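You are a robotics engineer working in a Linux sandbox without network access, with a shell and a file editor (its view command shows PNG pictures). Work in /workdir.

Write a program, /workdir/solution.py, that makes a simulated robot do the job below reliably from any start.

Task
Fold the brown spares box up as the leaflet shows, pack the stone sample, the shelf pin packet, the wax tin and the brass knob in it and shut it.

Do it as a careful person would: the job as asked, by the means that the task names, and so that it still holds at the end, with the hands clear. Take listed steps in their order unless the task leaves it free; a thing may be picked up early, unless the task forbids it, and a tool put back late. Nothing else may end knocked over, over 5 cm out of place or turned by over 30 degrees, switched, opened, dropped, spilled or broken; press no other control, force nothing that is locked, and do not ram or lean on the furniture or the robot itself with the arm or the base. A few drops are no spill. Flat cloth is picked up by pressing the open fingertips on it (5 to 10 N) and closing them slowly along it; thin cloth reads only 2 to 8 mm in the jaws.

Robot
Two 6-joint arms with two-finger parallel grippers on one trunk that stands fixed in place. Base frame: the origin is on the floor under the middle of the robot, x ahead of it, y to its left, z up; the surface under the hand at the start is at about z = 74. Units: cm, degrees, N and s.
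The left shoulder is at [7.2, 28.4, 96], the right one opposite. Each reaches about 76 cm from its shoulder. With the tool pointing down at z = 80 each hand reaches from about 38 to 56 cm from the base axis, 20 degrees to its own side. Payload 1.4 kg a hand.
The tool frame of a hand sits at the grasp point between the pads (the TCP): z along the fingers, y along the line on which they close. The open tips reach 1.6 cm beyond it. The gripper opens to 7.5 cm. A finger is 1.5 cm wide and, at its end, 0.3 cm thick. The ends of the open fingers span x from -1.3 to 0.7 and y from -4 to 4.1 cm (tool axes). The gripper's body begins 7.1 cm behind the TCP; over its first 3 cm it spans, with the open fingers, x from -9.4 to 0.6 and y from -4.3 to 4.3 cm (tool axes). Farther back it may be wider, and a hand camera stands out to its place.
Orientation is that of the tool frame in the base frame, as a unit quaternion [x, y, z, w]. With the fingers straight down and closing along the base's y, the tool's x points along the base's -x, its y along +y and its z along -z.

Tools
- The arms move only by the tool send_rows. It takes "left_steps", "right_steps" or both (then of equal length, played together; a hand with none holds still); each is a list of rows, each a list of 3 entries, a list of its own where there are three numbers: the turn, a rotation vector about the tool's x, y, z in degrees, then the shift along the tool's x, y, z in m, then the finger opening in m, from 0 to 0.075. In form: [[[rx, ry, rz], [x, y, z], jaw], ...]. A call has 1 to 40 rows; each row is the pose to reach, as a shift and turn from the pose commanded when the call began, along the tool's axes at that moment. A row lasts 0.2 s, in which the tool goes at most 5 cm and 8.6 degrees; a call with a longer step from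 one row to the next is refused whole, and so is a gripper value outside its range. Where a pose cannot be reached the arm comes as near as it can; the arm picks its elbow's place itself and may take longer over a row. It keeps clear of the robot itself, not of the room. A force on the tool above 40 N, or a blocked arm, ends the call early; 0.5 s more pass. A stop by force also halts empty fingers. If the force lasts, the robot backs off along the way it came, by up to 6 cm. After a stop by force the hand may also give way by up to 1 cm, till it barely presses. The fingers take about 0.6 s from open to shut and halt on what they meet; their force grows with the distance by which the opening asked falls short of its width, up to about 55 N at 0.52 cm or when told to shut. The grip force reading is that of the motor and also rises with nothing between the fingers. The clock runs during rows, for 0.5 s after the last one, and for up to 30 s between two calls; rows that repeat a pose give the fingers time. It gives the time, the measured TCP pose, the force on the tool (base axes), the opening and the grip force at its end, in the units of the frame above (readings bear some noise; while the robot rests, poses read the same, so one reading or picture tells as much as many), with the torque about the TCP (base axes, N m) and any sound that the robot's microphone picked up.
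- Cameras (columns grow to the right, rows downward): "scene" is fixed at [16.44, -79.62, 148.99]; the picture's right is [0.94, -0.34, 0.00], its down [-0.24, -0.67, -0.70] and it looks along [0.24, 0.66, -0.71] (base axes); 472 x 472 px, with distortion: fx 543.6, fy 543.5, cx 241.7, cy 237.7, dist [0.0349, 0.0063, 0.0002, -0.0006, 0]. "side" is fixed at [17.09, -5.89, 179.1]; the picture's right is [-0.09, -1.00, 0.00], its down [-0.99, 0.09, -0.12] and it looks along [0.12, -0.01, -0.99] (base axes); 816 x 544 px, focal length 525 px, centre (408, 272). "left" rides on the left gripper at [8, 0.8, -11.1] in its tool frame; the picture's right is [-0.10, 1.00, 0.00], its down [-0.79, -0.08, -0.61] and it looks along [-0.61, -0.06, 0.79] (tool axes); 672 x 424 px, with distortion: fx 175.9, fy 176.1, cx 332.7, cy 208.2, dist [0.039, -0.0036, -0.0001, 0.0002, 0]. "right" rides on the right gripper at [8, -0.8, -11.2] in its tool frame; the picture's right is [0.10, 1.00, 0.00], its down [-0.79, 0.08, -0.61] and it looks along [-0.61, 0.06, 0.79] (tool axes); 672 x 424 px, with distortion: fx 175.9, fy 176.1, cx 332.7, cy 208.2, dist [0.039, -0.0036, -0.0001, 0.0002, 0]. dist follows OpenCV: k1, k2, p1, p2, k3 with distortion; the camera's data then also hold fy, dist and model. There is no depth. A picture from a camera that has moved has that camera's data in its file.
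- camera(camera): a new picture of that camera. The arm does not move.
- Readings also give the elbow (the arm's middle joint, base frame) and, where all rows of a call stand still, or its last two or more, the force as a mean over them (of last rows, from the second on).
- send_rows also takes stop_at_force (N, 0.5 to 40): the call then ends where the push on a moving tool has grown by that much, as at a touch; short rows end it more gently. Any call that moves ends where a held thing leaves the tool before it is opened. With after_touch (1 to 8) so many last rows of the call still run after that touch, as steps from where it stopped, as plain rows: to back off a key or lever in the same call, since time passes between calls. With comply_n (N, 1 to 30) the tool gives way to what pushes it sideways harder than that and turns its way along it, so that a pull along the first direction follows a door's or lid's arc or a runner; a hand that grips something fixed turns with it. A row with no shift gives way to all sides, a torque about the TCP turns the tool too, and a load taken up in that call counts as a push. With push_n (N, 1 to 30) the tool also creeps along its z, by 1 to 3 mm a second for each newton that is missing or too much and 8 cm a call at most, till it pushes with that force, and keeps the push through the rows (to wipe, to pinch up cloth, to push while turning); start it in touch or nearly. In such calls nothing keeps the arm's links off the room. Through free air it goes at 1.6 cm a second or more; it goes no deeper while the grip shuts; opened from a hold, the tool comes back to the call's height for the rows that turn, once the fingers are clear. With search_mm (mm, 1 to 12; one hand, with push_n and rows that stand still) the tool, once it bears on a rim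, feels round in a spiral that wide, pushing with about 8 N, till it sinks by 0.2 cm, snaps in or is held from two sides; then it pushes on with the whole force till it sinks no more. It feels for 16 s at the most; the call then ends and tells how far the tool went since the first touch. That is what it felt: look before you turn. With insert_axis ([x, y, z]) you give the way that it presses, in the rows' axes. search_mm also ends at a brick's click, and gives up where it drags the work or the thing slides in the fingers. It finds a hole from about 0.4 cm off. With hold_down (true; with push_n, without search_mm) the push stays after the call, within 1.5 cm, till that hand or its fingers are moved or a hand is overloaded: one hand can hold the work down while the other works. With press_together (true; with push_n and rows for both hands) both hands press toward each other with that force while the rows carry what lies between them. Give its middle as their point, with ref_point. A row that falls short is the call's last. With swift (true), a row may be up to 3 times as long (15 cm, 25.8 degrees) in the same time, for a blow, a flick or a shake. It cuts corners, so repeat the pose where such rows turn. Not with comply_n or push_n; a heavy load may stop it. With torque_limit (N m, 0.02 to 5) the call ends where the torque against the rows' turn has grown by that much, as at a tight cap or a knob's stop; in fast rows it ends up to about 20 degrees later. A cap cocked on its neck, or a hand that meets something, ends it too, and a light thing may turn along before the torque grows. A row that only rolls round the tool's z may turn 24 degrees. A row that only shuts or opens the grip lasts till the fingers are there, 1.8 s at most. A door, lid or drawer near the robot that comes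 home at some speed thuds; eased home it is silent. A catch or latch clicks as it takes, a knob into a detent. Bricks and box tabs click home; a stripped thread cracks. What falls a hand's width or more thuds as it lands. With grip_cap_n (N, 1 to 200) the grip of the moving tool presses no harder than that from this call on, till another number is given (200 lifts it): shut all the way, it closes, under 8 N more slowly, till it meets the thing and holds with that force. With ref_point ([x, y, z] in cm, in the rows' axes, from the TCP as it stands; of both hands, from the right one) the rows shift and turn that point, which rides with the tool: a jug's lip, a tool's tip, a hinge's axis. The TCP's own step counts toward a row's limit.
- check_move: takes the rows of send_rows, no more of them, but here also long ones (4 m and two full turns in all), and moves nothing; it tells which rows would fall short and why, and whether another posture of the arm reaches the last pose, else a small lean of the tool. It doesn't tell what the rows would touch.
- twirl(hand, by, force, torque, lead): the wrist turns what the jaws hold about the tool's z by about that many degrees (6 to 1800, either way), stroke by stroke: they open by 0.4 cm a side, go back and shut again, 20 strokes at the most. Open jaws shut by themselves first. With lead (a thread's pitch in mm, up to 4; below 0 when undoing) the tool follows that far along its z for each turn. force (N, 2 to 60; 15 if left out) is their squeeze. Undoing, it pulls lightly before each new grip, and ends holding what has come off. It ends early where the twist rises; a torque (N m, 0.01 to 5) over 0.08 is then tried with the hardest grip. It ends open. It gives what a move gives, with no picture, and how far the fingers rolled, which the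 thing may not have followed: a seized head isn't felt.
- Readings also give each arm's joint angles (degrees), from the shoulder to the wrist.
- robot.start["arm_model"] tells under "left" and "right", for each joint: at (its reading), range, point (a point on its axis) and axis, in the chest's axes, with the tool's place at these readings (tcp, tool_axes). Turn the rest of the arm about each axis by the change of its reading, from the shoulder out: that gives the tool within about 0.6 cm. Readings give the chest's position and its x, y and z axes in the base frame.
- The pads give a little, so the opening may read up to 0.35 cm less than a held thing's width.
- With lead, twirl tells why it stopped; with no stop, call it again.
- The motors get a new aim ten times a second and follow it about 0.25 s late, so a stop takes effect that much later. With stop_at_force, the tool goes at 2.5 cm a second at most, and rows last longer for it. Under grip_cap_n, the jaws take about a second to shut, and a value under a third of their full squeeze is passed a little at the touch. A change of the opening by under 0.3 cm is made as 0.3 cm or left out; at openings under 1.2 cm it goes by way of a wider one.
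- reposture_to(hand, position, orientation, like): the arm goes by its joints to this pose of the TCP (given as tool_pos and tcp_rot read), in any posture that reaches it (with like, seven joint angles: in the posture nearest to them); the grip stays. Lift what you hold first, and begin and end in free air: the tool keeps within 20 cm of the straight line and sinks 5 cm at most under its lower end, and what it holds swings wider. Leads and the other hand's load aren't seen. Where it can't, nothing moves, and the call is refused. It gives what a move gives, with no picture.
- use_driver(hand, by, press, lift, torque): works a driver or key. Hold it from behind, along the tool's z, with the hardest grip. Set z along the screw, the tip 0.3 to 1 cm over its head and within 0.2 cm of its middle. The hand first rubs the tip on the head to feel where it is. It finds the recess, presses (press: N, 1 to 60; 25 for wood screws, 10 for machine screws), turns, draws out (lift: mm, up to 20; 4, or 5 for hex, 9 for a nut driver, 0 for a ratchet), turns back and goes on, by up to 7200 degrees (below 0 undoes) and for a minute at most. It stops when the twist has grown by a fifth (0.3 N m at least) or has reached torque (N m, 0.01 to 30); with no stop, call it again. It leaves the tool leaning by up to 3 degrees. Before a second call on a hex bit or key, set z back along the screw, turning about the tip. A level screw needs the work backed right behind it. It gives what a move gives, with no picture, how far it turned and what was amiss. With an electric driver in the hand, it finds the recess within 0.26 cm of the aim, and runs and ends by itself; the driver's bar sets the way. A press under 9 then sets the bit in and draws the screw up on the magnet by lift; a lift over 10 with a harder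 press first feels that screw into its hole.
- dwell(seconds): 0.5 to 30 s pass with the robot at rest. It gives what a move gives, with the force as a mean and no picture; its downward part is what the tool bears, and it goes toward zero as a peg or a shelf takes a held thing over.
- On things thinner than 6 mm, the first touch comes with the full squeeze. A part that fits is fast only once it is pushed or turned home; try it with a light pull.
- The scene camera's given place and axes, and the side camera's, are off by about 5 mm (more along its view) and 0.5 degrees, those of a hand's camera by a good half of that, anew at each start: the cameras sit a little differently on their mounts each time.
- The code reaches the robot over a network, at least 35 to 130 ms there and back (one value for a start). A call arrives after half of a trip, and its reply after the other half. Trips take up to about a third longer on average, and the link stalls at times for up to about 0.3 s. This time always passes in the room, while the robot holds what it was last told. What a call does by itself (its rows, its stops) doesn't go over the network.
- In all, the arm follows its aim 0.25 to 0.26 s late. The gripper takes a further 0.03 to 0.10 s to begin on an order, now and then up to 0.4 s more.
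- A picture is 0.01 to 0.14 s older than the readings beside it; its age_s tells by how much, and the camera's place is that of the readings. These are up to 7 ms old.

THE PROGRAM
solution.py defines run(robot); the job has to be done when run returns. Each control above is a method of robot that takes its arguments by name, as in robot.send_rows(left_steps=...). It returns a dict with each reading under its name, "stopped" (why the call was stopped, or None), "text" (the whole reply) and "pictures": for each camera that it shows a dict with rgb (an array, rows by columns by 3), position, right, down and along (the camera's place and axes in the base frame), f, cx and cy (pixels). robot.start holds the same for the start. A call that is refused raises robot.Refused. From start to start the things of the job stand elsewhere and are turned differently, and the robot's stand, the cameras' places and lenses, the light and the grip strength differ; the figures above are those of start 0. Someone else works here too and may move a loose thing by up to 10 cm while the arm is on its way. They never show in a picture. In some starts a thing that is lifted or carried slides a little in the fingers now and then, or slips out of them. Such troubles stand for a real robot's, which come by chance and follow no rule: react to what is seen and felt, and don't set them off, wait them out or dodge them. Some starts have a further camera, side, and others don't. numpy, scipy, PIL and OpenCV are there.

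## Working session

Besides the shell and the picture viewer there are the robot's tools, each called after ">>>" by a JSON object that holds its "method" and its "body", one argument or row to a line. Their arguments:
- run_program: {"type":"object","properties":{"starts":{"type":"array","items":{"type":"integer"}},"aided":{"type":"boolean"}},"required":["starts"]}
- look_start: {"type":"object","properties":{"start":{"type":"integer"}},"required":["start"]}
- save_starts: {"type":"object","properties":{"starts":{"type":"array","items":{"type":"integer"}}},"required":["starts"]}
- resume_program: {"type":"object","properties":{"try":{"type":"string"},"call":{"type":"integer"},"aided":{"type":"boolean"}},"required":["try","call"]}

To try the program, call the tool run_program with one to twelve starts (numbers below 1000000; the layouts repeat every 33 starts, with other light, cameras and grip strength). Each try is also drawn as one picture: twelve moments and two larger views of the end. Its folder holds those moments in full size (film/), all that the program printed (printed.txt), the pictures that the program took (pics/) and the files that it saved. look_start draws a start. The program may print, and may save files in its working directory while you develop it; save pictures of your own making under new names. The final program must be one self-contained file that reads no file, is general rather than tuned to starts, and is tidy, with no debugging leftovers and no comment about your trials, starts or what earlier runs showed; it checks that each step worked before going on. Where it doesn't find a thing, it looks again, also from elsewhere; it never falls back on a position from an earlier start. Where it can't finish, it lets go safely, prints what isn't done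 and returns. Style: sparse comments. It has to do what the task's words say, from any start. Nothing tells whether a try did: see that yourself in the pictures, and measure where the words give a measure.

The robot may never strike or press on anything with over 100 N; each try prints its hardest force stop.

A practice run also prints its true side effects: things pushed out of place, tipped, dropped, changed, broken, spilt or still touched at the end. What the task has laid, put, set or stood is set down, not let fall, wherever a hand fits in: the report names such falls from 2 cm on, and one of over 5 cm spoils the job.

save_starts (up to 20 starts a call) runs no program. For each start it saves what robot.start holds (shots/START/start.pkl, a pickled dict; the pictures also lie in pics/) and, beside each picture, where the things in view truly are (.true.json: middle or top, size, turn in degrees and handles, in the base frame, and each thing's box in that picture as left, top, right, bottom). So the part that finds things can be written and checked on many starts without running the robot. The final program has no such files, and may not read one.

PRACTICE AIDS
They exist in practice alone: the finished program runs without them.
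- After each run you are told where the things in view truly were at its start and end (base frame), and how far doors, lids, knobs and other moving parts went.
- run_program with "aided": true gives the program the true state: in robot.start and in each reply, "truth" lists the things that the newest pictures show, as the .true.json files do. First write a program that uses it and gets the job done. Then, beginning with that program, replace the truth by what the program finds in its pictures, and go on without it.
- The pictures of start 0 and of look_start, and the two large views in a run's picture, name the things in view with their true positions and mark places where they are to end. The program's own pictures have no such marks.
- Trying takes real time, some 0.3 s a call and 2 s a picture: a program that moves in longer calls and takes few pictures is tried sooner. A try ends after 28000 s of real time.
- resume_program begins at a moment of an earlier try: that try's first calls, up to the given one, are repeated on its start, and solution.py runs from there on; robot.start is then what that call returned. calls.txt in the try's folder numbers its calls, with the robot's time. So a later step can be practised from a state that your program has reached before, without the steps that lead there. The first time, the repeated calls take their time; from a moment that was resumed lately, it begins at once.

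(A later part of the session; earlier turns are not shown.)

```bash
cd /workdir; cp dev/job_063.py solution.py; cat src/a_geometry.py src/b_arm.py src/d_cell.py
```

```text
"""Folds the spares box from its flat blank, packs the four things in it and shuts it.

Lengths are in cm, angles in degrees. The box frame lies under the middle of the box's floor,
with X from the front wall to the lid, Y across and Z up.
"""
import re
from collections import namedtuple
from contextlib import suppress
from functools import lru_cache
from itertools import product

import cv2
import numpy as np
from scipy.optimize import least_squares
from scipy.spatial.transform import Rotation

cv2.setNumThreads(1)

HANDS = ('left', 'right')
SIDE = {'left': 1, 'right': -1}
OTHER = {'left': 'right', 'right': 'left'}
TABLE = 74.0


class Trouble(Exception):
    """A step did not go as it should."""


class Unreachable(Trouble):
    """A planned move is out of reach or too near the robot's body."""


# ---------------------------------------------------------------- geometry

inv, norm = np.linalg.inv, np.linalg.norm


def sin(a):
    return np.sin(np.radians(a))


def cos(a):
    return np.cos(np.radians(a))


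def wrap(a, period=360):
    return (a + period / 2) % period - period / 2


def turn(v):
    """Rotation matrix of a rotation vector."""
    return cv2.Rodrigues(np.radians(np.asarray(v, float)))[0]


def turn_of(R):
    return np.degrees(Rotation.from_matrix(R).as_rotvec())


def rx(a):
    return turn((a, 0, 0))


def ry(a):
    return turn((0, a, 0))


def rz(a):
    return turn((0, 0, a))


def pose(R=None, p=(0, 0, 0)):
    P = np.eye(4)
    if R is not None:
        P[:3, :3] = R
    P[:3, 3] = p
    return P


def shift(x=0, y=0, z=0):
    return pose(None, (x, y, z))


def about(R, p):
    return pose(R, p - R @ np.asarray(p, float))


def flat(x, y, yaw):
    return pose(rz(yaw), (x, y, TABLE))


def yaw_of(P):
    return np.degrees(np.arctan2(P[1, 0], P[0, 0]))


def apply(P, points):
    return np.asarray(points, float) @ P[:3, :3].T + P[:3, 3]


def blend(A, B, k):
    return pose(turn(k * turn_of(B[:3, :3] @ A[:3, :3].T)) @ A[:3, :3], A[:3, 3] + k * (B[:3, 3] - A[:3, 3]))


def nudged(P, d):
    return pose(turn(d[3:]) @ P[:3, :3], P[:3, 3] + d[:3])


def difference(A, B):
    return np.r_[B[:3, 3] - A[:3, 3], turn_of(B[:3, :3] @ A[:3, :3].T)]


def apart(A, B):
    return norm(difference(A, B).reshape(2, 3), axis=1)


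def squared_up(M):
    u, _, vt = np.linalg.svd(np.asarray(M, float))
    return u @ vt


def sweep(a, b, step):
    return np.linspace(a, b, int(np.ceil(abs(b - a) / step)) + 1)


# ---------------------------------------------------------------- the blank

CARD = 0.16
Panel = namedtuple('Panel', 'parent outline pivot axis')


def mirrored(outline):
    return [(x, -y) for x, y in outline][::-1]


def across(*half):
    return list(half) + mirrored(half)


def blank_panels():
    panels = {
        'floor': Panel(None, across((6.95, 10.1), (-6.95, 10.1)), (0, 0), (0, 0)),
        'front': Panel('floor', across((-6.95, 10.1), (-12.2, 10.1)), (-6.95, 0), (0, 1)),
        'top': Panel('front', across((-12.2, 9.9), (-12.66, 9.9)), (-12.2, 0), (0, 1)),
        'inner': Panel('top', across((-12.66, 9.9), (-17.76, 9.6)), (-12.66, 0), (0, 1)),
        'back': Panel('floor', across((12.2, 10.1), (6.95, 10.1)), (6.95, 0), (0, -1)),
        'lid': Panel('back', across((25.35, 9.75), (12.2, 9.75)), (12.2, 0), (0, -1)),
        'flap': Panel('lid', across((29.85, 8.1), (25.35, 9.25)), (25.35, 0), (0, -1)),
    }
    side = [(-6.75, 10.1), (6.75, 10.1), (6.75, 15.3), (-6.75, 15.3)]
    front_ear = [(-6.75, 10.4), (-6.75, 15.15), (-10.7, 15.15), (-12.6, 14.2), (-12.6, 10.4)]
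    back_ear = [(6.75, 10.4), (12.45, 10.4), (12.45, 14.2), (10.55, 15.15), (6.75, 15.15)]
    wing = [(12.7, 9.75), (24.85, 9.75), (23.2, 14.2), (17.6, 14.2), (15.9, 13.35), (14.4, 12.35), (13.3, 11.25)]
    for hand, g in SIDE.items():
        own = list if g > 0 else mirrored
        panels[hand + ' side'] = Panel('floor', own(side), (0, g * 10.1), (g, 0))
        panels[hand + ' front ear'] = Panel(hand + ' side', own(front_ear), (-6.75, g * 12), (0, 1))
        panels[hand + ' back ear'] = Panel(hand + ' side', own(back_ear), (6.75, g * 12), (0, -1))
        panels[hand + ' wing'] = Panel('lid', own(wing), (18, g * 9.75), (g, 0))
    return panels


PANELS = blank_panels()
NAMES = list(PANELS)


def frames(angles):
    """Each panel's pose in the box frame; points of the flat blank are its local coordinates."""
    out = {'floor': np.eye(4)}
    for name, p in list(PANELS.items())[1:]:
        a = angles.get(name, 0)
        out[name] = out[p.parent] @ about(turn((a * p.axis[0], a * p.axis[1], 0)), (*p.pivot, CARD / 2))
    return out


def hangs_on(name, hinge):
    return name is not None and (name == hinge or hangs_on(PANELS[name].parent, hinge))


def outline_tables():
    bounds = np.zeros((len(NAMES), 7, 3))
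    samples = []
    for k, p in enumerate(PANELS.values()):
        corners = np.array(p.outline, float)
        for i, (a, b) in enumerate(zip(corners, np.roll(corners, -1, 0))):
            d = (b - a) / norm(b - a)
            out = np.array([d[1], -d[0]])
            bounds[k, i] = (*out, -out @ a)
            n = int(round(norm(b - a) / 0.8))
            samples += [(k, *(a + (b - a) * (j + 0.5) / n), *d, *out) for j in range(n)]
    samples = np.array(samples)
    return bounds, samples[:, 0].astype(int), samples[:, 1:3], samples[:, 3:5], samples[:, 5:7]


BOUNDS, EDGE_PANEL, EDGE_POINT, EDGE_ALONG, EDGE_OUT = outline_tables()
MOVES = {hinge: np.array([hangs_on(n, hinge) for n in NAMES]) for hinge in NAMES}
CORNERS = [np.c_[p.outline, np.full(len(p.outline), CARD / 2)] for p in PANELS.values()]


def placed(box, angles):
    return box @ np.array(list(frames(angles).values()))


def card_distance(panels, points):
    """About how far each point is from the nearest card."""
    local = (np.asarray(points, float) - panels[:, None, :3, 3]) @ panels[:, :3, :3]
    beside = (BOUNDS[..., :2] @ local[..., :2].transpose(0, 2, 1) + BOUNDS[..., 2:]).max(1).clip(0)
    return np.hypot(beside, local[..., 2]).min(0)


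def far_extent(box, angles):
    """The largest x that the box reaches."""
    return max(apply(P, corners)[:, 0].max() for P, corners in zip(placed(box, angles), CORNERS))


# ---------------------------------------------------------------- the arms

JOINTS = [0, 1, 3, 4, 5, 6]
TIP = shift(z=1.6)
OPEN = 7.5
DOWN = ry(180)
FRICTION_LAG = np.array([0.07, 0.2, 0.23, 0.7, 0.55, 0.65])
# Balls (x, y, z, radius) round the gripper, in the frame of the fingertips.
BALLS = np.array([[8.9, 0, -13.8, 2.3], [0, 0, -1, 2.5]]
                 + [[x, y, -6.6, 4.3] for x in (-8.4, -2) for y in (-3.5, 0, 3.5)]
                 + [[-4.4, 0, z, 3.4] for z in range(-12, -22, -3)] + [[x, 0, -14, 1.4] for x in (0, 3, 6)])
BEAM = [(x, y, z) for x in (-15, 16.2) for y in (-46, 46) for z in (78.8, 86.3)]


def lean(hand, roll=0, pitch=0, yaw=0):
    """Fingers down; the wrist leans to its own side (roll) or to the robot (pitch), the body swings in (yaw)."""
    g = SIDE[hand]
    return rx(-g * roll) @ ry(-pitch) @ rz(-g * yaw) @ DOWN


@lru_cache(None)
def gripper_parts(jaw):
    """Corners of the gripper's convex parts, in the frame of the fingertips."""
    parts = []
    for g in (1, -1):
        for span in (((0, -0.6), (4.5, -4.5)), ((4.5, -4.5), (6.2, -9.4), (8, -9.4))):
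            parts.append([(x, g * (jaw / 2 + t), -d) for d, wide in span for x in (0.7, wide)
                          for t in (0, 0.3 + 0.26 * d)])
    parts.append([(x, y, z) for x in (-9.4, 0.7) for y in (-4.3, 4.3) for z in (-8, -10.5)])
    parts.append([(-4.4 + 2.9 * cos(a), 2.9 * sin(a), z) for a in range(0, 360, 45) for z in (-10.5, -21)])
    parts.append([(x, y, z) for x, z in ((7, -14), (10, -14), (8.6, -12.4), (8.6, -15.4)) for y in (-2, 2)])
    return [np.array(p, float) for p in parts]


@lru_cache(None)
def gripper_skin(jaw):
    """Points all over the gripper, in the frame of the fingertips."""
    return np.unique(np.concatenate([(k * part[:, None] + (1 - k) * part).reshape(-1, 3)
                                     for part in gripper_parts(jaw) for k in (0.25, 0.5)]).round(1), axis=0)


class Arm:
    """Kinematics, calibration and row planning of one arm. Poses are those of the fingertips."""

    def __init__(self, hand, start):
        model, chest = start['arm_model'][hand], np.array(start['chest position'])
        self.hand = hand
        self.zero = np.array(model['at'])[JOINTS]
        self.limits = np.array(model['range'], float)[JOINTS]
        self.points = np.array(model['point'])[JOINTS] + chest
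        axes = np.array(model['axis'])[JOINTS]
        self.axes = axes / norm(axes, axis=1)[:, None]
        self.tool = pose(squared_up(np.transpose(model['tool_axes'])), model['tcp'] + chest)
        # joint offsets (6), camera shift and turn (6), shoulder shift and yaw (4)
        self.errors = np.zeros(16)
        self.jaw, self.offset = min(start[hand + '_gripper_width'], OPEN), np.zeros(3)
        self.read(start)
        self.resync()

    def read(self, reply):
        h = self.hand
        self.q = np.array(reply[h + '_joint angles'])[JOINTS]
        self.reading = pose(Rotation.from_quat(reply[h + '_tcp_rot']).as_matrix(), reply[h + '_tool_pos'])
        self.force = np.array(reply[h + '_force'])
        self.width = reply[h + '_gripper_width']

    def resync(self):
        self.sent, self.q_sent, self.aim, self.heading = self.reading, self.q, self.now(), np.zeros(6)

    def chain(self, q):
        A, axes, points = np.eye(4), [], []
        for axis, point, angle in zip(self.axes, self.points, q - self.zero):
            axes.append(A[:3, :3] @ axis)
            points.append(apply(A, point))
            A = A @ about(turn(axis * angle), point)
        return A @ self.tool, np.array(axes), np.array(points)

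    def shoulder(self, errors):
        return shift(*errors[12:15]) @ about(rz(errors[15]), self.points[0])

    def true_tool(self, q, reading, errors):
        return self.shoulder(errors) @ self.chain(q + errors[:6])[0] @ inv(self.chain(q)[0]) @ reading

    def true_camera(self, q, reading, camera, errors):
        mount = pose(turn(errors[9:12]), errors[6:9])
        return self.true_tool(q, reading, errors) @ inv(reading) @ camera @ mount

    def now(self):
        return self.true_tool(self.q, self.reading, self.errors) @ TIP

    def solve(self, P, q):
        """Joint readings that bring the fingertips to P, searched from q."""
        goal, bias = inv(self.shoulder(self.errors)) @ P @ inv(TIP), self.errors[:6]
        for _ in range(30):
            C, axes, points = self.chain(q + bias)
            miss = np.r_[goal[:3, 3] - C[:3, 3], 15 * np.radians(turn_of(goal[:3, :3] @ C[:3, :3].T))]
            if norm(miss) < 0.01:
                break
            J = np.vstack([np.cross(axes, C[:3, 3] - points).T, 15 * axes.T])
            step = np.linalg.solve(J.T @ J + np.eye(6), J.T @ miss)
            step *= min(1, 0.4 / abs(step).max())
            q = np.clip(q + np.degrees(step), self.limits[:, 0] + 1, self.limits[:, 1] - 1)
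        if norm(miss) > 0.05:
            raise Unreachable(f'the {self.hand} hand cannot reach {P[:3, 3].round(1)}')
        if self.room(q) < 0.6:
            raise Unreachable(f'the {self.hand} hand would meet the robot at {P[:3, 3].round(1)}')
        return q

    def room(self, q):
        """Clearance of hand and wrist from the beam that carries the arms."""
        C, _, points = self.chain(q)
        centres = np.r_[apply(C @ TIP, BALLS[:, :3]), points[3:5]]
        d = np.c_[centres[:, 0] - 15.4, np.maximum(79.6 - centres[:, 2], centres[:, 2] - 85.5)]
        return (norm(np.maximum(d, 0), axis=1) + np.minimum(d.max(1), 0) - np.r_[BALLS[:, 3], 5.6, 5.1]).min()

    def command(self, aim, q, jaw):
        """The TCP pose to send for a row, leading each joint by its friction."""
        self.heading = np.clip(self.heading + (q - self.q_sent) / 0.15, -1, 1)
        self.aim, self.q_sent, self.jaw = aim, q, jaw
        self.sent = self.chain(q + FRICTION_LAG * self.heading)[0]
        return self.sent

    def miss(self):
        return self.aim[:3, 3] - self.now()[:3, 3]

    def trim(self, gain=1.0, limit=2.0):
        offset = self.offset + gain * self.miss()
        self.offset = offset * min(1, limit / max(norm(offset), 1e-6))

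    def silhouette(self):
        """Convex point sets that cover gripper and arm."""
        P, points = self.now(), self.chain(self.q)[2]
        cube = np.array([(x, y, z) for x in (-1, 1) for y in (-1, 1) for z in (-1, 1)])
        links = [np.r_[a + 4 * cube, b + 4 * cube] for a, b in zip(points[:4], points[1:5])]
        return [apply(P, part) for part in gripper_parts(round(self.width, 1))], links


# ---------------------------------------------------------------- moving and looking

WORLD = np.eye(4)
Shot = namedtuple('Shot', 'camera view nominal q reading')
Sighting = namedtuple('Sighting', 'shot placing camera weight')
ARM_SPREAD = [1, 1, 1, 4, 4, 4] + [0.25] * 3 + [0.3] * 3 + [0.4, 0.4, 1, 0.5]


def at(R, p, jaw=None):
    return pose(R, p), jaw


class Cell:
    """The two arms and the cameras, with what is known of the box."""

    def __init__(self, robot):
        self.robot = robot
        self.arms = {hand: Arm(hand, robot.start) for hand in HANDS}
        self.scene_errors, self.whites = np.zeros(6), {}
        self.sightings, self.placings = [], []
        self.box, self.angles, self.clicks = WORLD, {}, 0
        self.things, self.table, self.limit, self.place = {}, None, None, None

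    def call(self, control, **arguments):
        try:
            reply = getattr(self.robot, control)(**arguments)
        except self.robot.Refused as refusal:
            for arm in self.arms.values():
                arm.resync()
            raise Unreachable(f'{control} was refused: {refusal}') from None
        for arm in self.arms.values():
            arm.read(reply)
        self.clicks += sum(line.count('click') for line in reply['text'].splitlines() if line.startswith('heard'))
        return reply

    def wait(self, seconds):
        self.call('dwell', seconds=seconds)

    def jump(self, hand, P):
        """Goes through free air to a pose in the base frame, which also sets the commanded pose anew."""
        arm = self.arms[hand]
        q = arm.solve(P, arm.q)
        tool = arm.chain(q)[0]
        self.call('reposture_to', hand=hand, position=tool[:3, 3].tolist(),
                  orientation=Rotation.from_matrix(tool[:3, :3]).as_quat().tolist())
        arm.sent, arm.q_sent, arm.aim, arm.heading, arm.offset = tool, q, P, np.zeros(6), np.zeros(3)

    def plan(self, ways, speed, spin, jaw_speed):
        """Rows that take the hands, in step, along straight lines through their (pose, jaw) waypoints."""
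        rows = [{hand: (self.arms[hand].aim, self.arms[hand].q_sent, self.arms[hand].jaw) for hand in ways}]
        for i in range(max(map(len, ways.values()))):
            legs, n = {}, 1
            for hand, way in ways.items():
                (A, _, jaw), (B, to_jaw) = rows[-1][hand], way[min(i, len(way) - 1)]
                to_jaw = jaw if to_jaw is None else to_jaw
                legs[hand] = A, B, jaw, to_jaw
                n = max(n, *apart(A, B) / (speed, spin), abs(to_jaw - jaw) / jaw_speed)
            for k in sweep(0, 1, 1.001 / n)[1:]:
                row = {}
                for hand, (A, B, jaw, to_jaw) in legs.items():
                    arm, P = self.arms[hand], blend(A, B, k)
                    row[hand] = P, arm.solve(shift(*arm.offset) @ P, rows[-1][hand][1]), jaw + (to_jaw - jaw) * k
                rows.append(row)
        return rows[1:]

    def move_both(self, ways, frame=None, speed=3, spin=6, jaw_speed=2, hold=0, **options):
        """Moves the hands through waypoints, which are in the box frame unless another is given."""
        frame = self.box if frame is None else frame
        rows = self.plan({hand: [(frame @ P, jaw) for P, jaw in way] for hand, way in ways.items()},
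                         speed, spin, jaw_speed)
        rows += rows[-1:] * hold
        while rows:
            steps = {hand + '_steps': self.steps(hand, rows[:40]) for hand in ways}
            reply = self.call('send_rows', **steps, **options)
            stopped = reply['stopped'] or ('out of reach' if 'out of reach' in reply['text'] else None)
            if not stopped:
                rows = rows[40:]
                continue
            for hand in ways:
                self.arms[hand].resync()
            reached = re.search(r'row (\d+)', stopped)
            if 'left the tool' not in stopped or not reached:
                raise (Trouble if reply['stopped'] else Unreachable)(f'a move was stopped: {stopped}')
            rest = rows[max(int(reached[1]) - 1, 0):] or rows[-1:]
            rows = self.plan({hand: [row[hand][::2] for row in rest] for hand in ways}, speed, spin, OPEN)

    def reaches(self, ways, frame=WORLD):
        try:
            self.plan({hand: [(frame @ P, jaw) for P, jaw in way] for hand, way in ways.items()}, 4, 10, OPEN)
        except Unreachable:
            return False
        return True

    def move(self, hand, *way, **how):
        self.move_both({hand: way}, **how)

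    def steps(self, hand, rows):
        arm = self.arms[hand]
        origin = inv(arm.sent)
        poses = [origin @ arm.command(*row[hand]) for row in rows]
        return [[turn_of(D[:3, :3]).tolist(), (D[:3, 3] / 100).tolist(), float(np.clip(row[hand][2], 0, OPEN)) / 100]
                for D, row in zip(poses, rows)]

    def settle(self, hand, gain=1.0, limit=2.0):
        """Moves on by what the hand is short of its aim."""
        arm = self.arms[hand]
        arm.trim(gain, limit)
        self.move(hand, (arm.aim, None), frame=WORLD, hold=1)

    def relax(self, *hands):
        for arm in map(self.arms.get, hands):
            arm.aim, arm.offset = shift(*arm.offset) @ arm.aim, np.zeros(3)

    def aim(self, hand):
        return inv(self.box) @ self.arms[hand].aim

    def tip(self, hand):
        return (inv(self.box) @ self.arms[hand].now())[:3, 3]

    def camera_of(self, shot, errors=None):
        if shot.camera == 'scene':
            return nudged(shot.nominal, self.scene_errors if errors is None else errors)
        arm = self.arms[shot.camera]
        return arm.true_camera(shot.q, shot.reading, shot.nominal, arm.errors if errors is None else errors)

    def shoot(self, camera):
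        picture = self.robot.camera(camera=camera)['pictures'][camera]
        hidden = [BEAM]
        for hand, arm in self.arms.items():
            gripper, links = arm.silhouette()
            hidden += gripper if hand == camera else gripper + links
        arm = self.arms.get(camera)
        shot = Shot(camera, None, camera_pose(picture), arm and arm.q, arm and arm.reading)
        view = View(picture, self.camera_of(shot), hidden, self.whites.get(camera))
        self.whites[camera] = view.white
        return shot._replace(view=view)

    def views(self, cameras=('scene', *HANDS)):
        return [self.shoot(camera).view for camera in cameras]

    def calibrate(self, shots):
        """Takes shots of the flat blank where it now lies, and fits the errors of arms and cameras to all so far."""
        earlier = self.sightings
        self.placings.append([*self.box[:2, 3], yaw_of(self.box)])
        for rough in (True, False):
            self.sightings = list(earlier)
            for shot in shots:
                shot.view.camera = self.camera_of(shot)
                good, due = align(shot.view, self.box, rough)
                if good > max(25, 0.55 * due):
                    spread = 2 * shot.view.spread + np.diag(np.repeat([0.08, 0.2], 3) ** 2)
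                    self.sightings.append(Sighting(shot._replace(view=None), len(self.placings) - 1,
                                                   inv(self.box) @ shot.view.camera, inv(np.linalg.cholesky(spread))))
            self.fit_errors()
        for shot in shots:
            shot.view.camera = self.camera_of(shot)
        seen = [s.shot.camera for s in self.sightings[len(earlier):]]
        if min(seen.count(hand) for hand in HANDS) < 2:
            raise Trouble('the flat box is not seen well enough')

    def fit_errors(self):
        def split(x):
            return dict(zip((*HANDS, 'scene'), np.split(x[:38], (16, 32)))), x[38:].reshape(-1, 3)

        def misses(x):
            errors, placings = split(x)
            seen = [s.weight @ difference(flat(*placings[s.placing]) @ s.camera,
                                          self.camera_of(s.shot, errors[s.shot.camera])) for s in self.sightings]
            seen = [miss / (1 + miss @ miss / 30) ** 0.25 for miss in seen]
            return np.concatenate([*seen, x[:38] / (ARM_SPREAD * 2 + [0.6] * 6), (x[38:] - start[38:]) / 10])

        start = np.concatenate([arm.errors for arm in self.arms.values()] + [self.scene_errors, *self.placings])
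        errors, placings = split(least_squares(misses, start, ftol=1e-3, max_nfev=15).x)
        for hand, arm in self.arms.items():
            arm.errors = errors[hand]
            arm.aim = arm.true_tool(arm.q_sent, arm.chain(arm.q_sent)[0], arm.errors) @ TIP
        self.scene_errors, self.placings = errors['scene'], list(placings)
        self.box = flat(*placings[-1])


def ready(cell):
    """Both hands beside the box, looking at it."""
    cell.relax(*HANDS)
    cell.move_both({hand: [at(lean(hand, 10, 0, 90), (34, g * 21, TABLE + 13), OPEN)] for hand, g in SIDE.items()},
                   WORLD, hold=1)


def room_at(cell, P, jaw=OPEN):
    return card_distance(placed(cell.box, cell.angles), apply(P, gripper_skin(round(jaw)))).min()


def way_round(cell, hand, P, jaw):
    """Waypoints in the base frame that take the gripper to P, clear of the card."""
    arm, found = cell.arms[hand], []
    wide = max(jaw, arm.jaw)
    enough = min(2, room_at(cell, arm.aim, wide) - 0.2, room_at(cell, P, wide) - 0.2)
    for aside, up in (0, 0), (0, 5), (6, 3), (8, 9), (13, 0), (14, 8):
        D = shift(0, SIDE[hand] * aside, up)
        for way in [P], [D @ arm.aim, P], [D @ P, P], [D @ arm.aim, D @ P, P]:
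            if len(way) > 1 if aside or up else len(way) == 1:
                try:
                    rows = cell.plan({hand: [(Q, jaw) for Q in way]}, 3, 10, OPEN)
                except Unreachable:
                    continue
                found.append((min(room_at(cell, row[hand][0], wide) for row in rows), [(Q, jaw) for Q in way]))
                if found[-1][0] > enough:
                    return found[-1][1]
    return max(found, key=lambda f: f[0])[1] if found else [(P, jaw)]


def travel(cell, goals, frame=None, **how):
    """Takes each hand round the box to its (pose, jaw)."""
    frame = cell.box if frame is None else frame
    cell.move_both({hand: way_round(cell, hand, frame @ P, jaw) for hand, (P, jaw) in goals.items()}, WORLD, **how)


def tour(cell, stops, frame=None, hands=HANDS):
    """Shots from mirrored stops (lean angles, place)."""
    shots = []
    for angles, (x, y, z) in stops:
        goals = {hand: at(lean(hand, *angles), (x, SIDE[hand] * y, z), OPEN) for hand in hands}
        with suppress(Unreachable):
            travel(cell, goals, frame, hold=1)
        shots += [cell.shoot(hand) for hand in hands]
    return shots


def locate(cell, views, spans, *guesses):
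    """Fits the box to the views, from the angles so far or from guesses; looks wider if it has been moved."""
    cameras = [view.camera for view in views]

    def fit(box, angles):
        for view, camera in zip(views, cameras):
            view.camera = camera
        box, angles, support = fit_box(views, box, angles, spans)
        good, due = sum(support.values())
        return 2 * good - due, good / (due + 20), box, angles, support

    fits = []
    for angles in *guesses, cell.angles:
        if not fits or fits[-1][1] < 0.88:
            fits.append(fit(cell.box, angles))
    if max(f[1] for f in fits) < 0.65:
        around = [cell.box @ pose(rz(yaw), (x, y, 0)) for x in range(-12, 13, 3) for y in range(-12, 13, 3)
                  for yaw in range(-36, 37, 12)]
        for angles in *guesses, cell.angles:
            fits.append(fit(max(around, key=lambda P: area_score(views, placed(P, angles))), angles))
    _, share, box, angles, support = max(fits, key=lambda f: f[0])
    if share < 0.45:
        raise Trouble('the box is not seen well enough')
    cell.box, cell.angles = flat(*box[:2, 3], yaw_of(box)), angles
    return support
```

```bash
cd /workdir; cat src/e_things.py src/f_blank.py src/z_run.py; cat dev/harness.py; cat T.sh B.sh L.sh
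```

```text
# ---------------------------------------------------------------- handling the things

TABLE_GRID = table_grid((0, 80), (-70, 70), 1)
SURVEY = [((0, 0, 0), (33, 17, 98)), ((10, 22, 25), (42, 16, 98)), ((-10, 5, -15), (38, 32, 98)),
          ((15, 0, 75), (33, 20, 94))]


def raised(P, height):
    return shift(z=height) @ P


def home(hand, jaw=None):
    return at(lean(hand, 0, 0, 15), (34, SIDE[hand] * 25, TABLE + 15), jaw)


def spot_near(cell, hand, name, where, within):
    """Looks for the thing round a place with the hand's camera, leaving out the card that stands in between."""
    view, (x, y) = cell.shoot(hand).view, where[:2, 3]
    hidden = np.zeros(view.known.shape, np.uint8)
    for P, corners in zip(placed(cell.box, cell.angles), CORNERS):
        if np.prod(apply(inv(P), [view.camera[:3, 3], (x, y, TABLE + 1)])[:, 2]) < 0:
            view.paint(hidden, apply(P, corners), 1)
    view.known *= 1 - cv2.dilate(hidden, np.ones((9, 9), np.uint8))
    return find_thing([view], name, (max(x - within, 19), x + within), (y - within, y + within))


def search(cell, names):
    """Looks the table over, from more and more places, till these things are found."""
    views = []
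    for stop in SURVEY:
        views += [shot.view for shot in tour(cell, [stop], WORLD)] + cell.views(['scene'])
        cell.things.update({name: find_thing(views, name) for name in names})
        if all(cell.things[name] is not None for name in names):
            return
    raise Trouble('the ' + ' and the '.join(name for name in names if cell.things[name] is None) + ' cannot be found')


def is_packed(cell, name):
    where = cell.things[name]
    return bool(cell.angles) and where is not None and (abs(apply(inv(cell.box), where[:3, 3])[:2]) < (6.5, 9.5)).all()


def opening(cell, name):
    return THINGS[name].pinch[2] + 1 if is_packed(cell, name) else OPEN


def leeway(cell, name, P):
    """The room that the open gripper at P has from the table, the other things and the raised card."""
    points = apply(P, gripper_skin(opening(cell, name)))
    low = points[points[:, 2] < TABLE + 2.4]
    gaps = [norm(low[:, :2] - where[:2, 3], axis=1).min() - radius(other)
            for other, where in cell.things.items() if other != name and where is not None]
    if cell.angles:
        gaps.append(card_distance(placed(cell.box, cell.angles), points[points[:, 2] > TABLE + 1.5]).min() - 0.7)
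    return min(gaps + [2]) if points[:, 2].min() > TABLE + 0.1 else -9


def bearing(cell, hand, where):
    x, y, _ = where[:3, 3] - cell.arms[hand].points[0]
    return np.degrees(np.arctan2(y, x))


def hand_for(cell, name):
    return 'left' if cell.things[name][1, 3] > 0 else 'right'


def grasps(cell, name, any_way):
    """Fingertip poses in the thing's frame that take it by its sides, the handiest first."""
    where, thing = cell.things[name], THINGS[name]
    found = []
    for yaw in range(0, 360, 15 if thing.round else 90 if any_way and thing.size[1] < 6 else 180):
        twist = wrap(yaw_of(where) + yaw - bearing(cell, hand_for(cell, name), where))
        for tilt in (0, 12, -12, 24, -24, 34, 43) if any_way else (0,):
            for roll in (0, -10, 10) if any_way else (0,):
                height = thing.pinch[0] + 0.4 * sin(abs(tilt)) + 0.05 * abs(roll)
                G = pose(rz(yaw)) @ pose(rx(-roll) @ ry(-tilt) @ DOWN, (0.6 * sin(tilt), 0, height))
                room = leeway(cell, name, where @ G)
                if room > -0.5 and abs(twist) < 135:
                    found.append((abs(tilt) + 2 * abs(roll) + abs(twist) / 8 + 40 * max(0, 1 - room), G))
    return [G for _, G in sorted(found, key=lambda f: f[0])]


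def go_home(cell, hand):
    if apart(cell.arms[hand].aim, home(hand)[0])[0] > 2:
        travel(cell, {hand: home(hand, OPEN)}, WORLD)


def approach(cell, name, any_way=False):
    """A grasp and the way to a pose over it, if there is one within reach."""
    hand = hand_for(cell, name)
    for least_elbow, G in product((45, 25), grasps(cell, name, any_way)):
        P = cell.things[name] @ G
        for way in [(raised(P, 9), OPEN)], [home(hand, OPEN), (raised(P, 9), OPEN)]:
            if (cell.reaches({hand: way + [(P, OPEN), (raised(shift(0.4) @ P, 3), OPEN)]})
                    and cell.plan({hand: way}, 4, 10, OPEN)[-1][hand][1][2] > least_elbow):
                return G, way
    return None, None


def pull_in(cell, name):
    """Draws a thing that lies too far or too near for a grasp along with the fingertips."""
    where, hand = cell.things[name], hand_for(cell, name)
    way_in = np.array([38, SIDE[hand] * 33, TABLE]) - where[:3, 3]
    along, length = way_in / norm(way_in), min(norm(way_in), 11)
    rim = -(solid(name) @ where[:3, :3].T @ along).min()
    leans = [(rz(bearing(cell, hand, where)) @ ry(-tilt) @ DOWN, tilt) for tilt in (20, 32, 42, 48)]
    for R, tilt in leans + [(lean(hand, 0, -25, 90), 25)]:
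        behind = rim + 1.8 + 1.6 * sin(tilt) / cos(tilt)
        start, end = (pose(R, where[:3, 3] + d * along + (0, 0, 0.9)) for d in (-behind, length - behind + 1))
        down, pull = [home(hand, 2), (raised(start, 6), 2), (raised(start, 2), 2)], [(start, 2), (end, 2)]
        if cell.reaches({hand: down + pull}):
            cell.move(hand, *down, frame=WORLD)
            cell.move(hand, *pull, frame=WORLD, speed=1)
            cell.move(hand, (shift(*-along) @ end, 2), (raised(end, 9), OPEN), frame=WORLD, hold=1)
            cell.things[name] = spot_near(cell, hand, name, shift(*along * length / 2) @ where, 12)
            return
    cell.things[name] = None
    raise Trouble(f'the {name} is out of reach')


def pick(cell, name, any_way=False):
    """Takes the thing, still on the table, from straight above or any way. Gives the hand and the grasp."""
    _, least, most, force = THINGS[name].pinch
    for _ in range(8):
        if cell.things[name] is None:
            search(cell, [name])
        hand, jaw = hand_for(cell, name), opening(cell, name)
        arm = cell.arms[hand]
        cell.relax(hand)
        go_home(cell, OTHER[hand])
        G, way = approach(cell, name, any_way)
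        if G is None:
            if is_packed(cell, name):
                break
            (pull_in if any_way else park)(cell, name)
            continue
        cell.move(hand, *way, frame=WORLD, hold=5)
        for height, within in (3, 1.5), (2.6, 0.8):
            before = cell.things[name]
            seen = cell.things[name] = spot_near(cell, hand, name, before, 13)
            if seen is None:
                break
            swing = 0 if THINGS[name].round else wrap(yaw_of(seen) - yaw_of(before), 180)
            seen = cell.things[name] = flat(*seen[:2, 3], yaw_of(before) + swing)
            if apart(seen, before)[0] > within or abs(swing) > 12 or not cell.reaches({hand: [(seen @ G, jaw)]}):
                break
            cell.move(hand, (raised(seen @ G, height), jaw), frame=WORLD, speed=2, hold=3)
            arm.trim()
        else:
            cell.move(hand, (seen @ G, jaw), frame=WORLD, speed=0.6, hold=1)
            if arm.miss()[2] > -0.7:
                cell.move(hand, (seen @ G, 0), frame=WORLD, hold=4, grip_cap_n=force)
                if least < arm.width < most:
                    cell.relax(hand)
                    return hand, G
                cell.move(hand, (arm.aim, jaw), frame=WORLD, hold=1)
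        cell.move(hand, (shift(z=TABLE + 9 - arm.aim[2, 3]) @ arm.aim, jaw), frame=WORLD)
    cell.things[name] = None
    raise Trouble(f'the {name} could not be taken')


def carry(cell, hand, name, way, **how):
    """Moves a held thing, and checks that it is still in the fingers."""
    cell.move(hand, *[(P, 0) for P in way], frame=WORLD, **how)
    if cell.arms[hand].width < THINGS[name].pinch[1] - 0.4:
        cell.things[name] = None
        raise Trouble(f'the {name} slipped out of the fingers')


def set_down(cell, hand, name, P, gap=OPEN, rise=8):
    """Lowers the held thing from just above to the fingertip pose P, and lets it go."""
    arm = cell.arms[hand]
    arm.trim()
    carry(cell, hand, name, [raised(P, 0.05)], speed=1, hold=1)
    jaw = min(arm.width + gap, OPEN)
    cell.move(hand, (P, jaw), frame=WORLD, hold=2)
    cell.relax(hand)
    cell.move(hand, (raised(P, rise), jaw), frame=WORLD, hold=1, grip_cap_n=200)


def is_aside(p, room, swept):
    """Whether a spot is clear of where the hands work and of the card in each of these placings."""
    return abs(p[1]) - room > 23 and all(card_distance(panels, [(*p, TABLE)])[0] > room + 1.5 for panels in swept)


def park(cell, name, swept=None):
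    """Sets a thing aside, where it is out of the way and easy to take again."""
    hand, G = pick(cell, name, any_way=True)
    where, g, room = cell.things[name], SIDE[hand], radius(name) + 1
    swept = swept or [placed(cell.box, cell.angles)]
    others = [P[:2, 3] for other, P in cell.things.items() if other != name and P is not None]
    spots = [np.array((x, g * y)) for x in range(28, 52, 2) for y in range(26, 47, 2)]
    spots = [p for p in spots if is_aside(p, room, swept) and all(norm(p - q) > 10 for q in others)
             and cell.table[norm(TABLE_GRID[..., :2] - p, axis=2) < room + 1].all()]
    for p in sorted(spots, key=lambda p: norm(p - where[:2, 3]) + norm(p - (38, g * 30))):
        heading = yaw_of((where @ G)[:3, :3] @ DOWN)
        for swing in sorted((0, -heading / 2, -heading), key=lambda a: abs(heading + a)):
            goal = flat(*p, yaw_of(where) + swing)
            way = [raised(where @ G, 2.8), raised(goal @ G, 2.8)]
            if cell.reaches({hand: [(P, 0) for P in way + [goal @ G, raised(goal @ G, 8)]]}):
                carry(cell, hand, name, way, speed=2, hold=1)
                set_down(cell, hand, name, goal @ G)
                cell.things[name] = spot_near(cell, hand, name, goal, 6)
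                cell.move(hand, home(hand, OPEN), frame=WORLD)
                return
    set_down(cell, hand, name, where @ G)
    raise Trouble(f'there is no room to set the {name} aside')


# ---------------------------------------------------------------- laying the blank out

MIDDLE = shift(6)
WORK_PLACE, LEAST_X = flat(39.2, 0, 0), 38.2


def survey(cell):
    """Finds the blank, the things and the free table, and learns the errors of the arms."""
    for hand in sorted(HANDS, key=lambda h: SIDE[h] * cell.arms[h].reading[1, 3]):
        cell.jump(hand, pose(DOWN, (30, SIDE[hand] * 20, 97)))
    shots = [cell.shoot('scene')] + tour(cell, SURVEY, WORLD) + [cell.shoot('scene')]
    views = [shot.view for shot in shots]

    def fit(box):
        total = 0
        for shot in shots:
            shot.view.camera = cell.camera_of(shot)
            good, due = align(shot.view, box, True)
            total += 2 * good - due
        return total
    cell.box = max(blank_guesses(views), key=fit)
    cell.calibrate(shots)
    cell.limit = leaflet_foot(views, far_extent(cell.box, {}) - 1) - 0.9
    cell.place = flat(min(WORK_PLACE[0, 3], cell.limit - far_extent(WORLD, {})), 0, 0)
    cell.things = {name: find_thing(views, name) for name in THINGS}
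    cell.table = table_map(views, TABLE_GRID) > 0.55
    for name, where in cell.things.items():
        if where is not None:
            cell.table |= norm(TABLE_GRID - where[:3, 3], axis=2) < radius(name) + 3


def is_in_place(cell, slack=1.0):
    x, y, _, _, _, yaw = difference(cell.place, cell.box) / slack
    return -0.6 < x < 1.5 and abs(y) < 2.5 and abs(yaw) < 3.5


def stroke(box, goal, limit, most):
    """Poses of the blank on its way toward the goal, turning by so much at the most."""
    swing = np.clip(wrap(yaw_of(goal) - yaw_of(box)), -most, most)
    a, b = (box @ MIDDLE)[:2, 3], (goal @ MIDDLE)[:2, 3]
    path = [flat(*a + k * (b - a), yaw_of(box) + k * swing) @ inv(MIDDLE) for k in np.linspace(0, 1, 9)]
    return [box] + [shift(min(0, limit - far_extent(P, {}))) @ P for P in path[1:]]


def clear_table(cell):
    """Sets aside what lies where the blank and the hands will go, or is awkward to reach."""
    path = [cell.box]
    for _ in range(4):
        path += stroke(path[-1], cell.place, cell.limit, 56)
    swept = [placed(P, {}) for P in path]
    missing = [name for name, P in cell.things.items() if P is None]
    if missing:
        search(cell, missing)
    cell.move_both({hand: [home(hand, OPEN)] for hand in HANDS}, WORLD)
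    for name in sorted(THINGS, key=lambda n: -abs(cell.things[n][1, 3])):
        p = cell.things[name][:2, 3]
        if not is_aside(p, radius(name), swept) or norm(abs(p) - (6, 30)) > 46:
            park(cell, name, swept)


def press_spots(path, least):
    """Pairs of spots on the blank, the widest first, that the hands may follow side by side along the path."""
    spots, panels = table_grid((-15, 28), (-13, 14), 2, -TABLE).reshape(-1, 3), placed(WORLD, {})
    for a in range(0, 360, 45):
        spots = spots[card_distance(panels, spots + (1.9 * cos(a), 1.9 * sin(a), 0)) < 0.3]
    tracks = np.array([apply(P, spots)[:, :2] for P in path])
    left, right = (np.flatnonzero(((tracks[..., 0] > 28) & (norm(tracks - (4, g * 26), axis=2) < 47)).all(0))
                   for g in SIDE.values())
    between = tracks[:, left, None] - tracks[:, None, right]
    span = norm(between[0], axis=2) * (between[..., 1].min(0) > 13)
    pairs = sorted(np.argwhere(span > least), key=lambda ij: -span[tuple(ij)])
    return [{'left': spots[left[i]], 'right': spots[right[j]]} for i, j in pairs[:200:25]]


def bear_down(cell, ways, force):
    """Feels for the card with the fingertips, and presses on it with about this force."""
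    arms = [cell.arms[hand] for hand in ways]
    for _ in range(8):
        short = [force - arm.force[2] if arm.miss()[2] + arm.offset[2] < -0.08 else force for arm in arms]
        if max(map(abs, short)) < 0.35 * force:
            return
        for arm, missing in zip(arms, short):
            arm.offset[2] = max(arm.offset[2] - missing / 45, -2)
        cell.move_both(ways, WORLD, hold=1)


def drag(cell, goal):
    """One stroke toward the goal with two fingertips pressed on the flat blank."""
    def ways(poses, *heights):
        return {hand: [at(lean(hand, 15), apply(P, spots[hand]) + (0, 0, z), 0) for P in poses for z in heights]
                for hand in HANDS}

    for most, least in (56, 26), (42, 26), (28, 24), (14, 20), (0, 13):
        path = stroke(cell.box, goal, cell.limit, most)
        for spots in press_spots(path, least):
            if cell.reaches(ways(path[:1], 7, 0)) and cell.reaches(ways(path, -1)):
                break
        else:
            continue
        break
    else:
        raise Trouble('the flat box is out of reach')
    cell.move_both(ways(path[:1], 7, 1.5), WORLD, hold=2, grip_cap_n=200)
    cell.move_both(ways(path[:1], 0), WORLD, speed=0.7, hold=1)
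    for part in path[:4], path[3:7], path[6:]:
        bear_down(cell, ways(part[:1], 0), 11)
        cell.move_both(ways(part, 0), WORLD, speed=1.2, hold=1)
    for arm in cell.arms.values():
        arm.offset[:2] = arm.miss()[:2].clip(-1.8, 1.8)
    with suppress(Unreachable):
        cell.move_both(ways(path[-1:], 0), WORLD, hold=1)
    cell.relax(*HANDS)
    cell.move_both(ways(path[-1:], 1, 5), WORLD)
    cell.box = path[-1]


def lay_out(cell):
    """Slides and turns the blank to the place where both hands can work on it."""
    for strokes in range(14):
        if is_in_place(cell, 2 if strokes < 9 else 3):
            return
        drag(cell, cell.place)
        ready(cell)
        locate(cell, cell.views(), {})
    raise Trouble('the flat box does not slide into place')


CLOSE_UPS = [((10, 0, 0), (-4, 12, 16)), ((45, -10, 0), (-2, 12, 8)), ((20, 10, 45), (0, 12, 10)),
             ((15, 0, 90), (-4, 13, 8)), ((5, 10, 10), (4, 9, 9)), ((30, 0, -20), (-2, 9, 10))]


def close_look(cell):
    shots = tour(cell, CLOSE_UPS)
    ready(cell)
    cell.calibrate(shots + [cell.shoot('scene')])


# ---------------------------------------------------------------- the job

Step = namedtuple('Step', 'title tries action arguments')
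STEPS = [Step(title, tries, action, arguments) for title, tries, action, *arguments in (
    ('find the flat box', 2, survey),
    ('clear the table round it', 8, clear_table),
    ('lay it out', 2, lay_out),
    ('measure it', 2, close_look),
    ('fold the right side up', 1, put_side_up, 'right'),
    ('fold the left side up', 1, put_side_up, 'left'),
    ('fold the back ears in', 1, put_back_ears_in),
    ('fold the left ears in', 1, put_ears_in, 'left'),
    ('fold the right ears in', 1, put_ears_in, 'right'),
    ('crease the front wall', 1, start_front),
    ('crease the inner wall', 1, start_inner),
    ('put the front wall up and latch the inner wall', 1, put_front_up),
    ('crease the back wall', 1, start_back),
    ('put the back wall up', 3, put_lid_up),
    ('fold the left wing', 1, put_wing_in, 'left'),
    ('fold the right wing', 1, put_wing_in, 'right'),
    ('fold the flap', 1, put_flap_in),
    *[(f'pack the {name}', 7, pack, name) for name in THINGS],
    ('shut the lid', 1, shut))]


def release(cell, hand):
    """Opens the fingers, after lowering a thing that they hold till it rests."""
    arm = cell.arms[hand]
    arm.resync()
    if arm.jaw == 0 and arm.width > 1:
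        with suppress(Trouble):
            cell.move(hand, (raised(arm.aim, TABLE + 1 - arm.aim[2, 3]), 0), frame=WORLD, speed=0.5, stop_at_force=8)
    cell.move(hand, (arm.aim, min(arm.width + 2.5, OPEN)), frame=WORLD, jaw_speed=0.7, hold=1, grip_cap_n=200)


def retreat(cell, hand):
    P, g = cell.arms[hand].aim, SIDE[hand]
    rest = pose(lean(hand, 10, 0, 45), (33, g * 27, TABLE + 18))
    ways = [[(Q, None) for Q in (out, shift(0, g * aside, max(0, TABLE + top - out[2, 3])) @ out, rest)]
            for top, aside in ((14, 3), (9, 6), (0, 0)) for out in [drawn_back(P, d) for d in (8, 5, 2, 0)]]
    way = next((way for way in ways if cell.reaches({hand: way})), None)
    if way:
        cell.move(hand, *way, frame=WORLD, speed=2)
    cell.jump(hand, rest)


def withdraw(cell):
    """Lets go and brings both hands clear of the box."""
    cell.relax(*HANDS)
    for action in release, retreat:
        for hand in sorted(HANDS, key=lambda h: -cell.arms[h].aim[2, 3]):
            with suppress(Trouble):
                action(cell, hand)


def carry_out(cell, step):
    for tries_left in reversed(range(step.tries)):
        try:
            return step.action(cell, *step.arguments)
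        except Trouble as trouble:
            print(f'{step.title}: {trouble}')
            withdraw(cell)
            if not tries_left:
                raise


def run(robot):
    cell = Cell(robot)
    for k, step in enumerate(STEPS):
        try:
            carry_out(cell, step)
        except Trouble:
            print('Not done: ' + '; '.join(step.title for step in STEPS[k:]) + '.')
            return
    withdraw(cell)
    print('The box is folded, packed and shut.')
# dev harness: logs against the truth, saves shots and states, resumes
import sys,pickle,glob,time,traceback,inspect,numpy as np,os
sys.path.insert(0,'/workdir/dev')
import job
from tools import *
from scipy.spatial import cKDTree
LABELS='survey clear lay close sideR sideL room earsL earsR tip crease roll back up wingL wingR flap stone pin wax brass shut'.split()
LOG=None; PROXY=[]
def log(*a):
    print(*a,file=LOG,flush=True)
class Proxy:
    def __init__(s,r): s.r=r; s.n=0; s.truth={}; s.shown={}; s.t=0; s.start=r.start; s.Refused=r.Refused; s.take(r.start,False); s.pic=None
    def take(s,r,say=True):
        for t in r.get('truth') or []: s.truth[t['name'].replace('brown spares box ','')]=t
        s.t=r.get('t',s.t)
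        if say:
            for l in r.get('text','').split('\n'):
                if 'out of reach' in l or l and not l.startswith(('left','right','chest','t:','taken','stopped: N','picture','stops so far','hardest press')): log('   >>',l[:230])
        if r.get('pictures'): s.pic=r['pictures']
        return r
    def __getattr__(s,k):
        f=getattr(s.r,k)
        def g(*a,**kw): s.n+=1; return s.take(f(*a,**kw))
        return g
def where():
    for f in inspect.stack(0)[2:]:
        if f.filename.endswith(('job.py','exp.py')) and f.function not in ('move','carry','settle','reaches','move_both','go','views','shoot','<listcomp>','<dictcomp>','<lambda>','locate','tour','look','measure','travel','press','take_card','let_go','shut_on_card'): return f'{f.function}:{f.lineno}'
    return '?'
def true_str(c,every=False):
    T=c.robot.truth
    if 'brown spares box' not in T: return ''
    t=T['brown spares box']; A=true_angles(T); old=c.robot.shown
    ch=[n for n in A if (abs(A[n])>2 if every else abs(A[n]-old.get(n,0))>=2)]
    c.robot.shown={**old,**{n:A[n] for n in ch}}
    return f"| {t['centre'][0]},{t['centre'][1]},{wrap(t['yaw']+90):.0f}"+(f" t{t['tilt']}" if t['tilt'] else '')+' '+fmt(A,ch)
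def v1(v): return ','.join(f'{x:.1f}' for x in v)
def pts(P,jaw):
    import arm as old
    return apply(P,old.grip_pts(round(jaw*2)/2)[0])
def patch():
    C=job.Cell; mb=C.move_both; sh=C.shoot; pl=C.plan; wt=C.wait
    def plan(c,ways,*a):
        rows=pl(c,ways,*a); gap=99; low=99
        if a[1]==10: return rows
        for r in rows[::2]+rows[-1:]:
            P={h:(r[h][0],r[h][2]) if h in r else (c.arms[h].aim,c.arms[h].jaw) for h in HANDS}
            W={h:pts(*P[h]) for h in HANDS}; gap=min(gap,cKDTree(W['left']).query(W['right'])[0].min()); low=min(low,*[W[h][:,2].min()-74 for h in r])
        if gap<2.5: log('   NEAR',where(),round(gap,1))
        if low<-1.3: log('   TABLE',where(),round(low,1))
        return rows
    def move_both(c,ways,*a,**k):
        try: mb(c,ways,*a,**k)
        finally:
            R=c.box[:3,:3].T
            if not any(f.function=='tour' for f in inspect.stack(0)[:3]):
                log(f'{c.robot.n} {where()}',*[f"{h[0].upper()} {v1(c.tip(h))} e{v1(-R@c.arms[h].miss())} w{c.arms[h].width:.2f} F{(R@c.arms[h].force).round().astype(int)}" for h in ways],true_str(c))
    def wait(c,s): wt(c,s); log(f'{c.robot.n} wait {s}',true_str(c))
    def shoot(c,cam):
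        s=sh(c,cam); R=c.robot; s.view.n=R.n
        pickle.dump(dict(p=R.pic[cam],cam=cam,shot=s._replace(view=None),camera=s.view.camera,white=s.view.white,arms=c.arms,box=c.box,angles=c.angles,truth=dict(R.truth),where=where()),open(f'p{R.n:03d}.pkl','wb'))
        return s
    C.plan=plan; C.move_both=move_both; C.shoot=shoot; C.wait=wait
    job.print=lambda *a:log('TROUBLE',*a)
    lo=job.locate
    def locate(c,*a,**k):
        r=lo(c,*a,**k); compare(c,where(),list(a[1]),r); return r
    job.locate=locate
    ft=job.find_thing
    def find_thing(v,n,*a):
        r=ft(v,n,*a); t=PROXY[0].truth.get(n) if PROXY else None
        log('   THING',n.split()[-1],None if r is None else f'{v1(r[:2,3])},{yaw_of(r):.0f}',*([] if t is None or r is None else ['err',v1(r[:2,3]-t['centre'][:2]),0 if THINGS[n].round else round(wrap(yaw_of(r)-t['yaw']-90,180))]))
        return r
    job.find_thing=find_thing
def compare(c,tag,names=(),sup=None):
    T=c.robot.truth; s=f'{c.robot.n} SEEN {tag} {v1(c.box[:2,3])},{yaw_of(c.box):.1f}'
    A={}
    if 'brown spares box' in T:
        D=inv(true_box(T))@c.box; A=true_angles(T); s+=f' err {v1(D[:2,3])},{yaw_of(D):.1f}'
    if isinstance(sup,dict): g=sum(sup.values()); s+=f' sup {g[0]:.0f}/{g[1]:.0f}'
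    log(s,*[f"{short(n)}:{c.angles[n]:.0f}[{A.get(n,np.nan):.0f}]"+(f"({sup[n][0]:.0f}/{sup[n][1]:.0f})" if isinstance(sup,dict) else '') for n in names])
def save(c,name):
    pickle.dump(dict({k:v for k,v in c.__dict__.items() if k not in('robot','shots')},_n=c.robot.n,_truth=c.robot.truth),open(name+'.st','wb'))
    log(f'STATE {name} call {c.robot.n} t {c.robot.t:.0f}',true_str(c,True))
def load(R,run,name):
    if isinstance(run,int): run=f'{run:03d}'
    k=os.path.basename(os.getcwd()).split('_')[1]
    fs=glob.glob(f'/workdir/runs/{run}_{k}/{name}.st') or glob.glob(f'/workdir/runs/{run}*/{name}.st')
    d=pickle.load(open(fs[0],'rb')); c=job.Cell.__new__(job.Cell); R.n=d.pop('_n'); R.truth={**d.pop('_truth'),**R.truth}; c.__dict__.update(d); c.robot=R
    return c
def run(robot,first=None,last=None,resume=None,exp=None):
    global LOG
    LOG=open('log.txt','w'); patch(); R=Proxy(robot); PROXY.append(R); t0=time.time()
    c=load(R,*resume) if resume else job.Cell(R)
    names=LABELS
    i0=names.index(first) if first else (names.index(resume[1])+1 if resume and resume[1] in names else 0); i1=names.index(last)+1 if last else len(names)
    try:
        for n,s in list(zip(names,job.STEPS))[i0:i1] if last or not exp else []:
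            job.carry_out(c,s); compare(c,n); save(c,n)
        if exp: exp(c); save(c,'exp')
    except Exception as e:
        log(' <- '.join(f'{f.name}:{f.lineno}' for f in traceback.extract_tb(e.__traceback__)[:0:-1]),repr(e)); print('FAILED',repr(e)[:60]); save(c,'fail')
        try: c.views()
        except Exception: pass
    log(f'END t {R.t:.0f} real {time.time()-t0:.0f} calls {R.n}')
#!/bin/sh
# T.sh run: calls per step, and troubles
for d in /workdir/runs/$1*; do awk -v n=$(basename $d | sed 's/.*start//') 'BEGIN{printf "%-4s", n} /^STATE/{printf " %s%d", substr($2,1,2), $4-p; p=$4; last=$0} /^END/{printf " t%s", $3; n=split(last,a," "); for(i=1;i<=n;i++) if (a[i]~/^(lid|back|inner):/) printf " %s", a[i]; print ""}' $d/log.txt; done
#!/bin/sh
# B.sh run: brief summary
for d in /workdir/runs/$1*; do echo "== $(basename $d)"; grep -v "stops so far\|hardest press" $d/log.txt | awk '/^STATE/{printf "%s:%s ", $2, $4; s=1; next} /TROUBLE|>>|<-|^END/{ if ($0 ~ /click/) {printf "(click) "; next}; if (s) print ""; s=0; print substr($0,1,150)}'; done
#!/bin/sh
# L.sh run [pattern]: logs of a run
for d in /workdir/runs/$1*; do echo "== $(basename $d)"; grep -v "stops so far\|hardest press" $d/log.txt | grep -E "${2:-.}" | cut -c1-${3:-200}; done
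```

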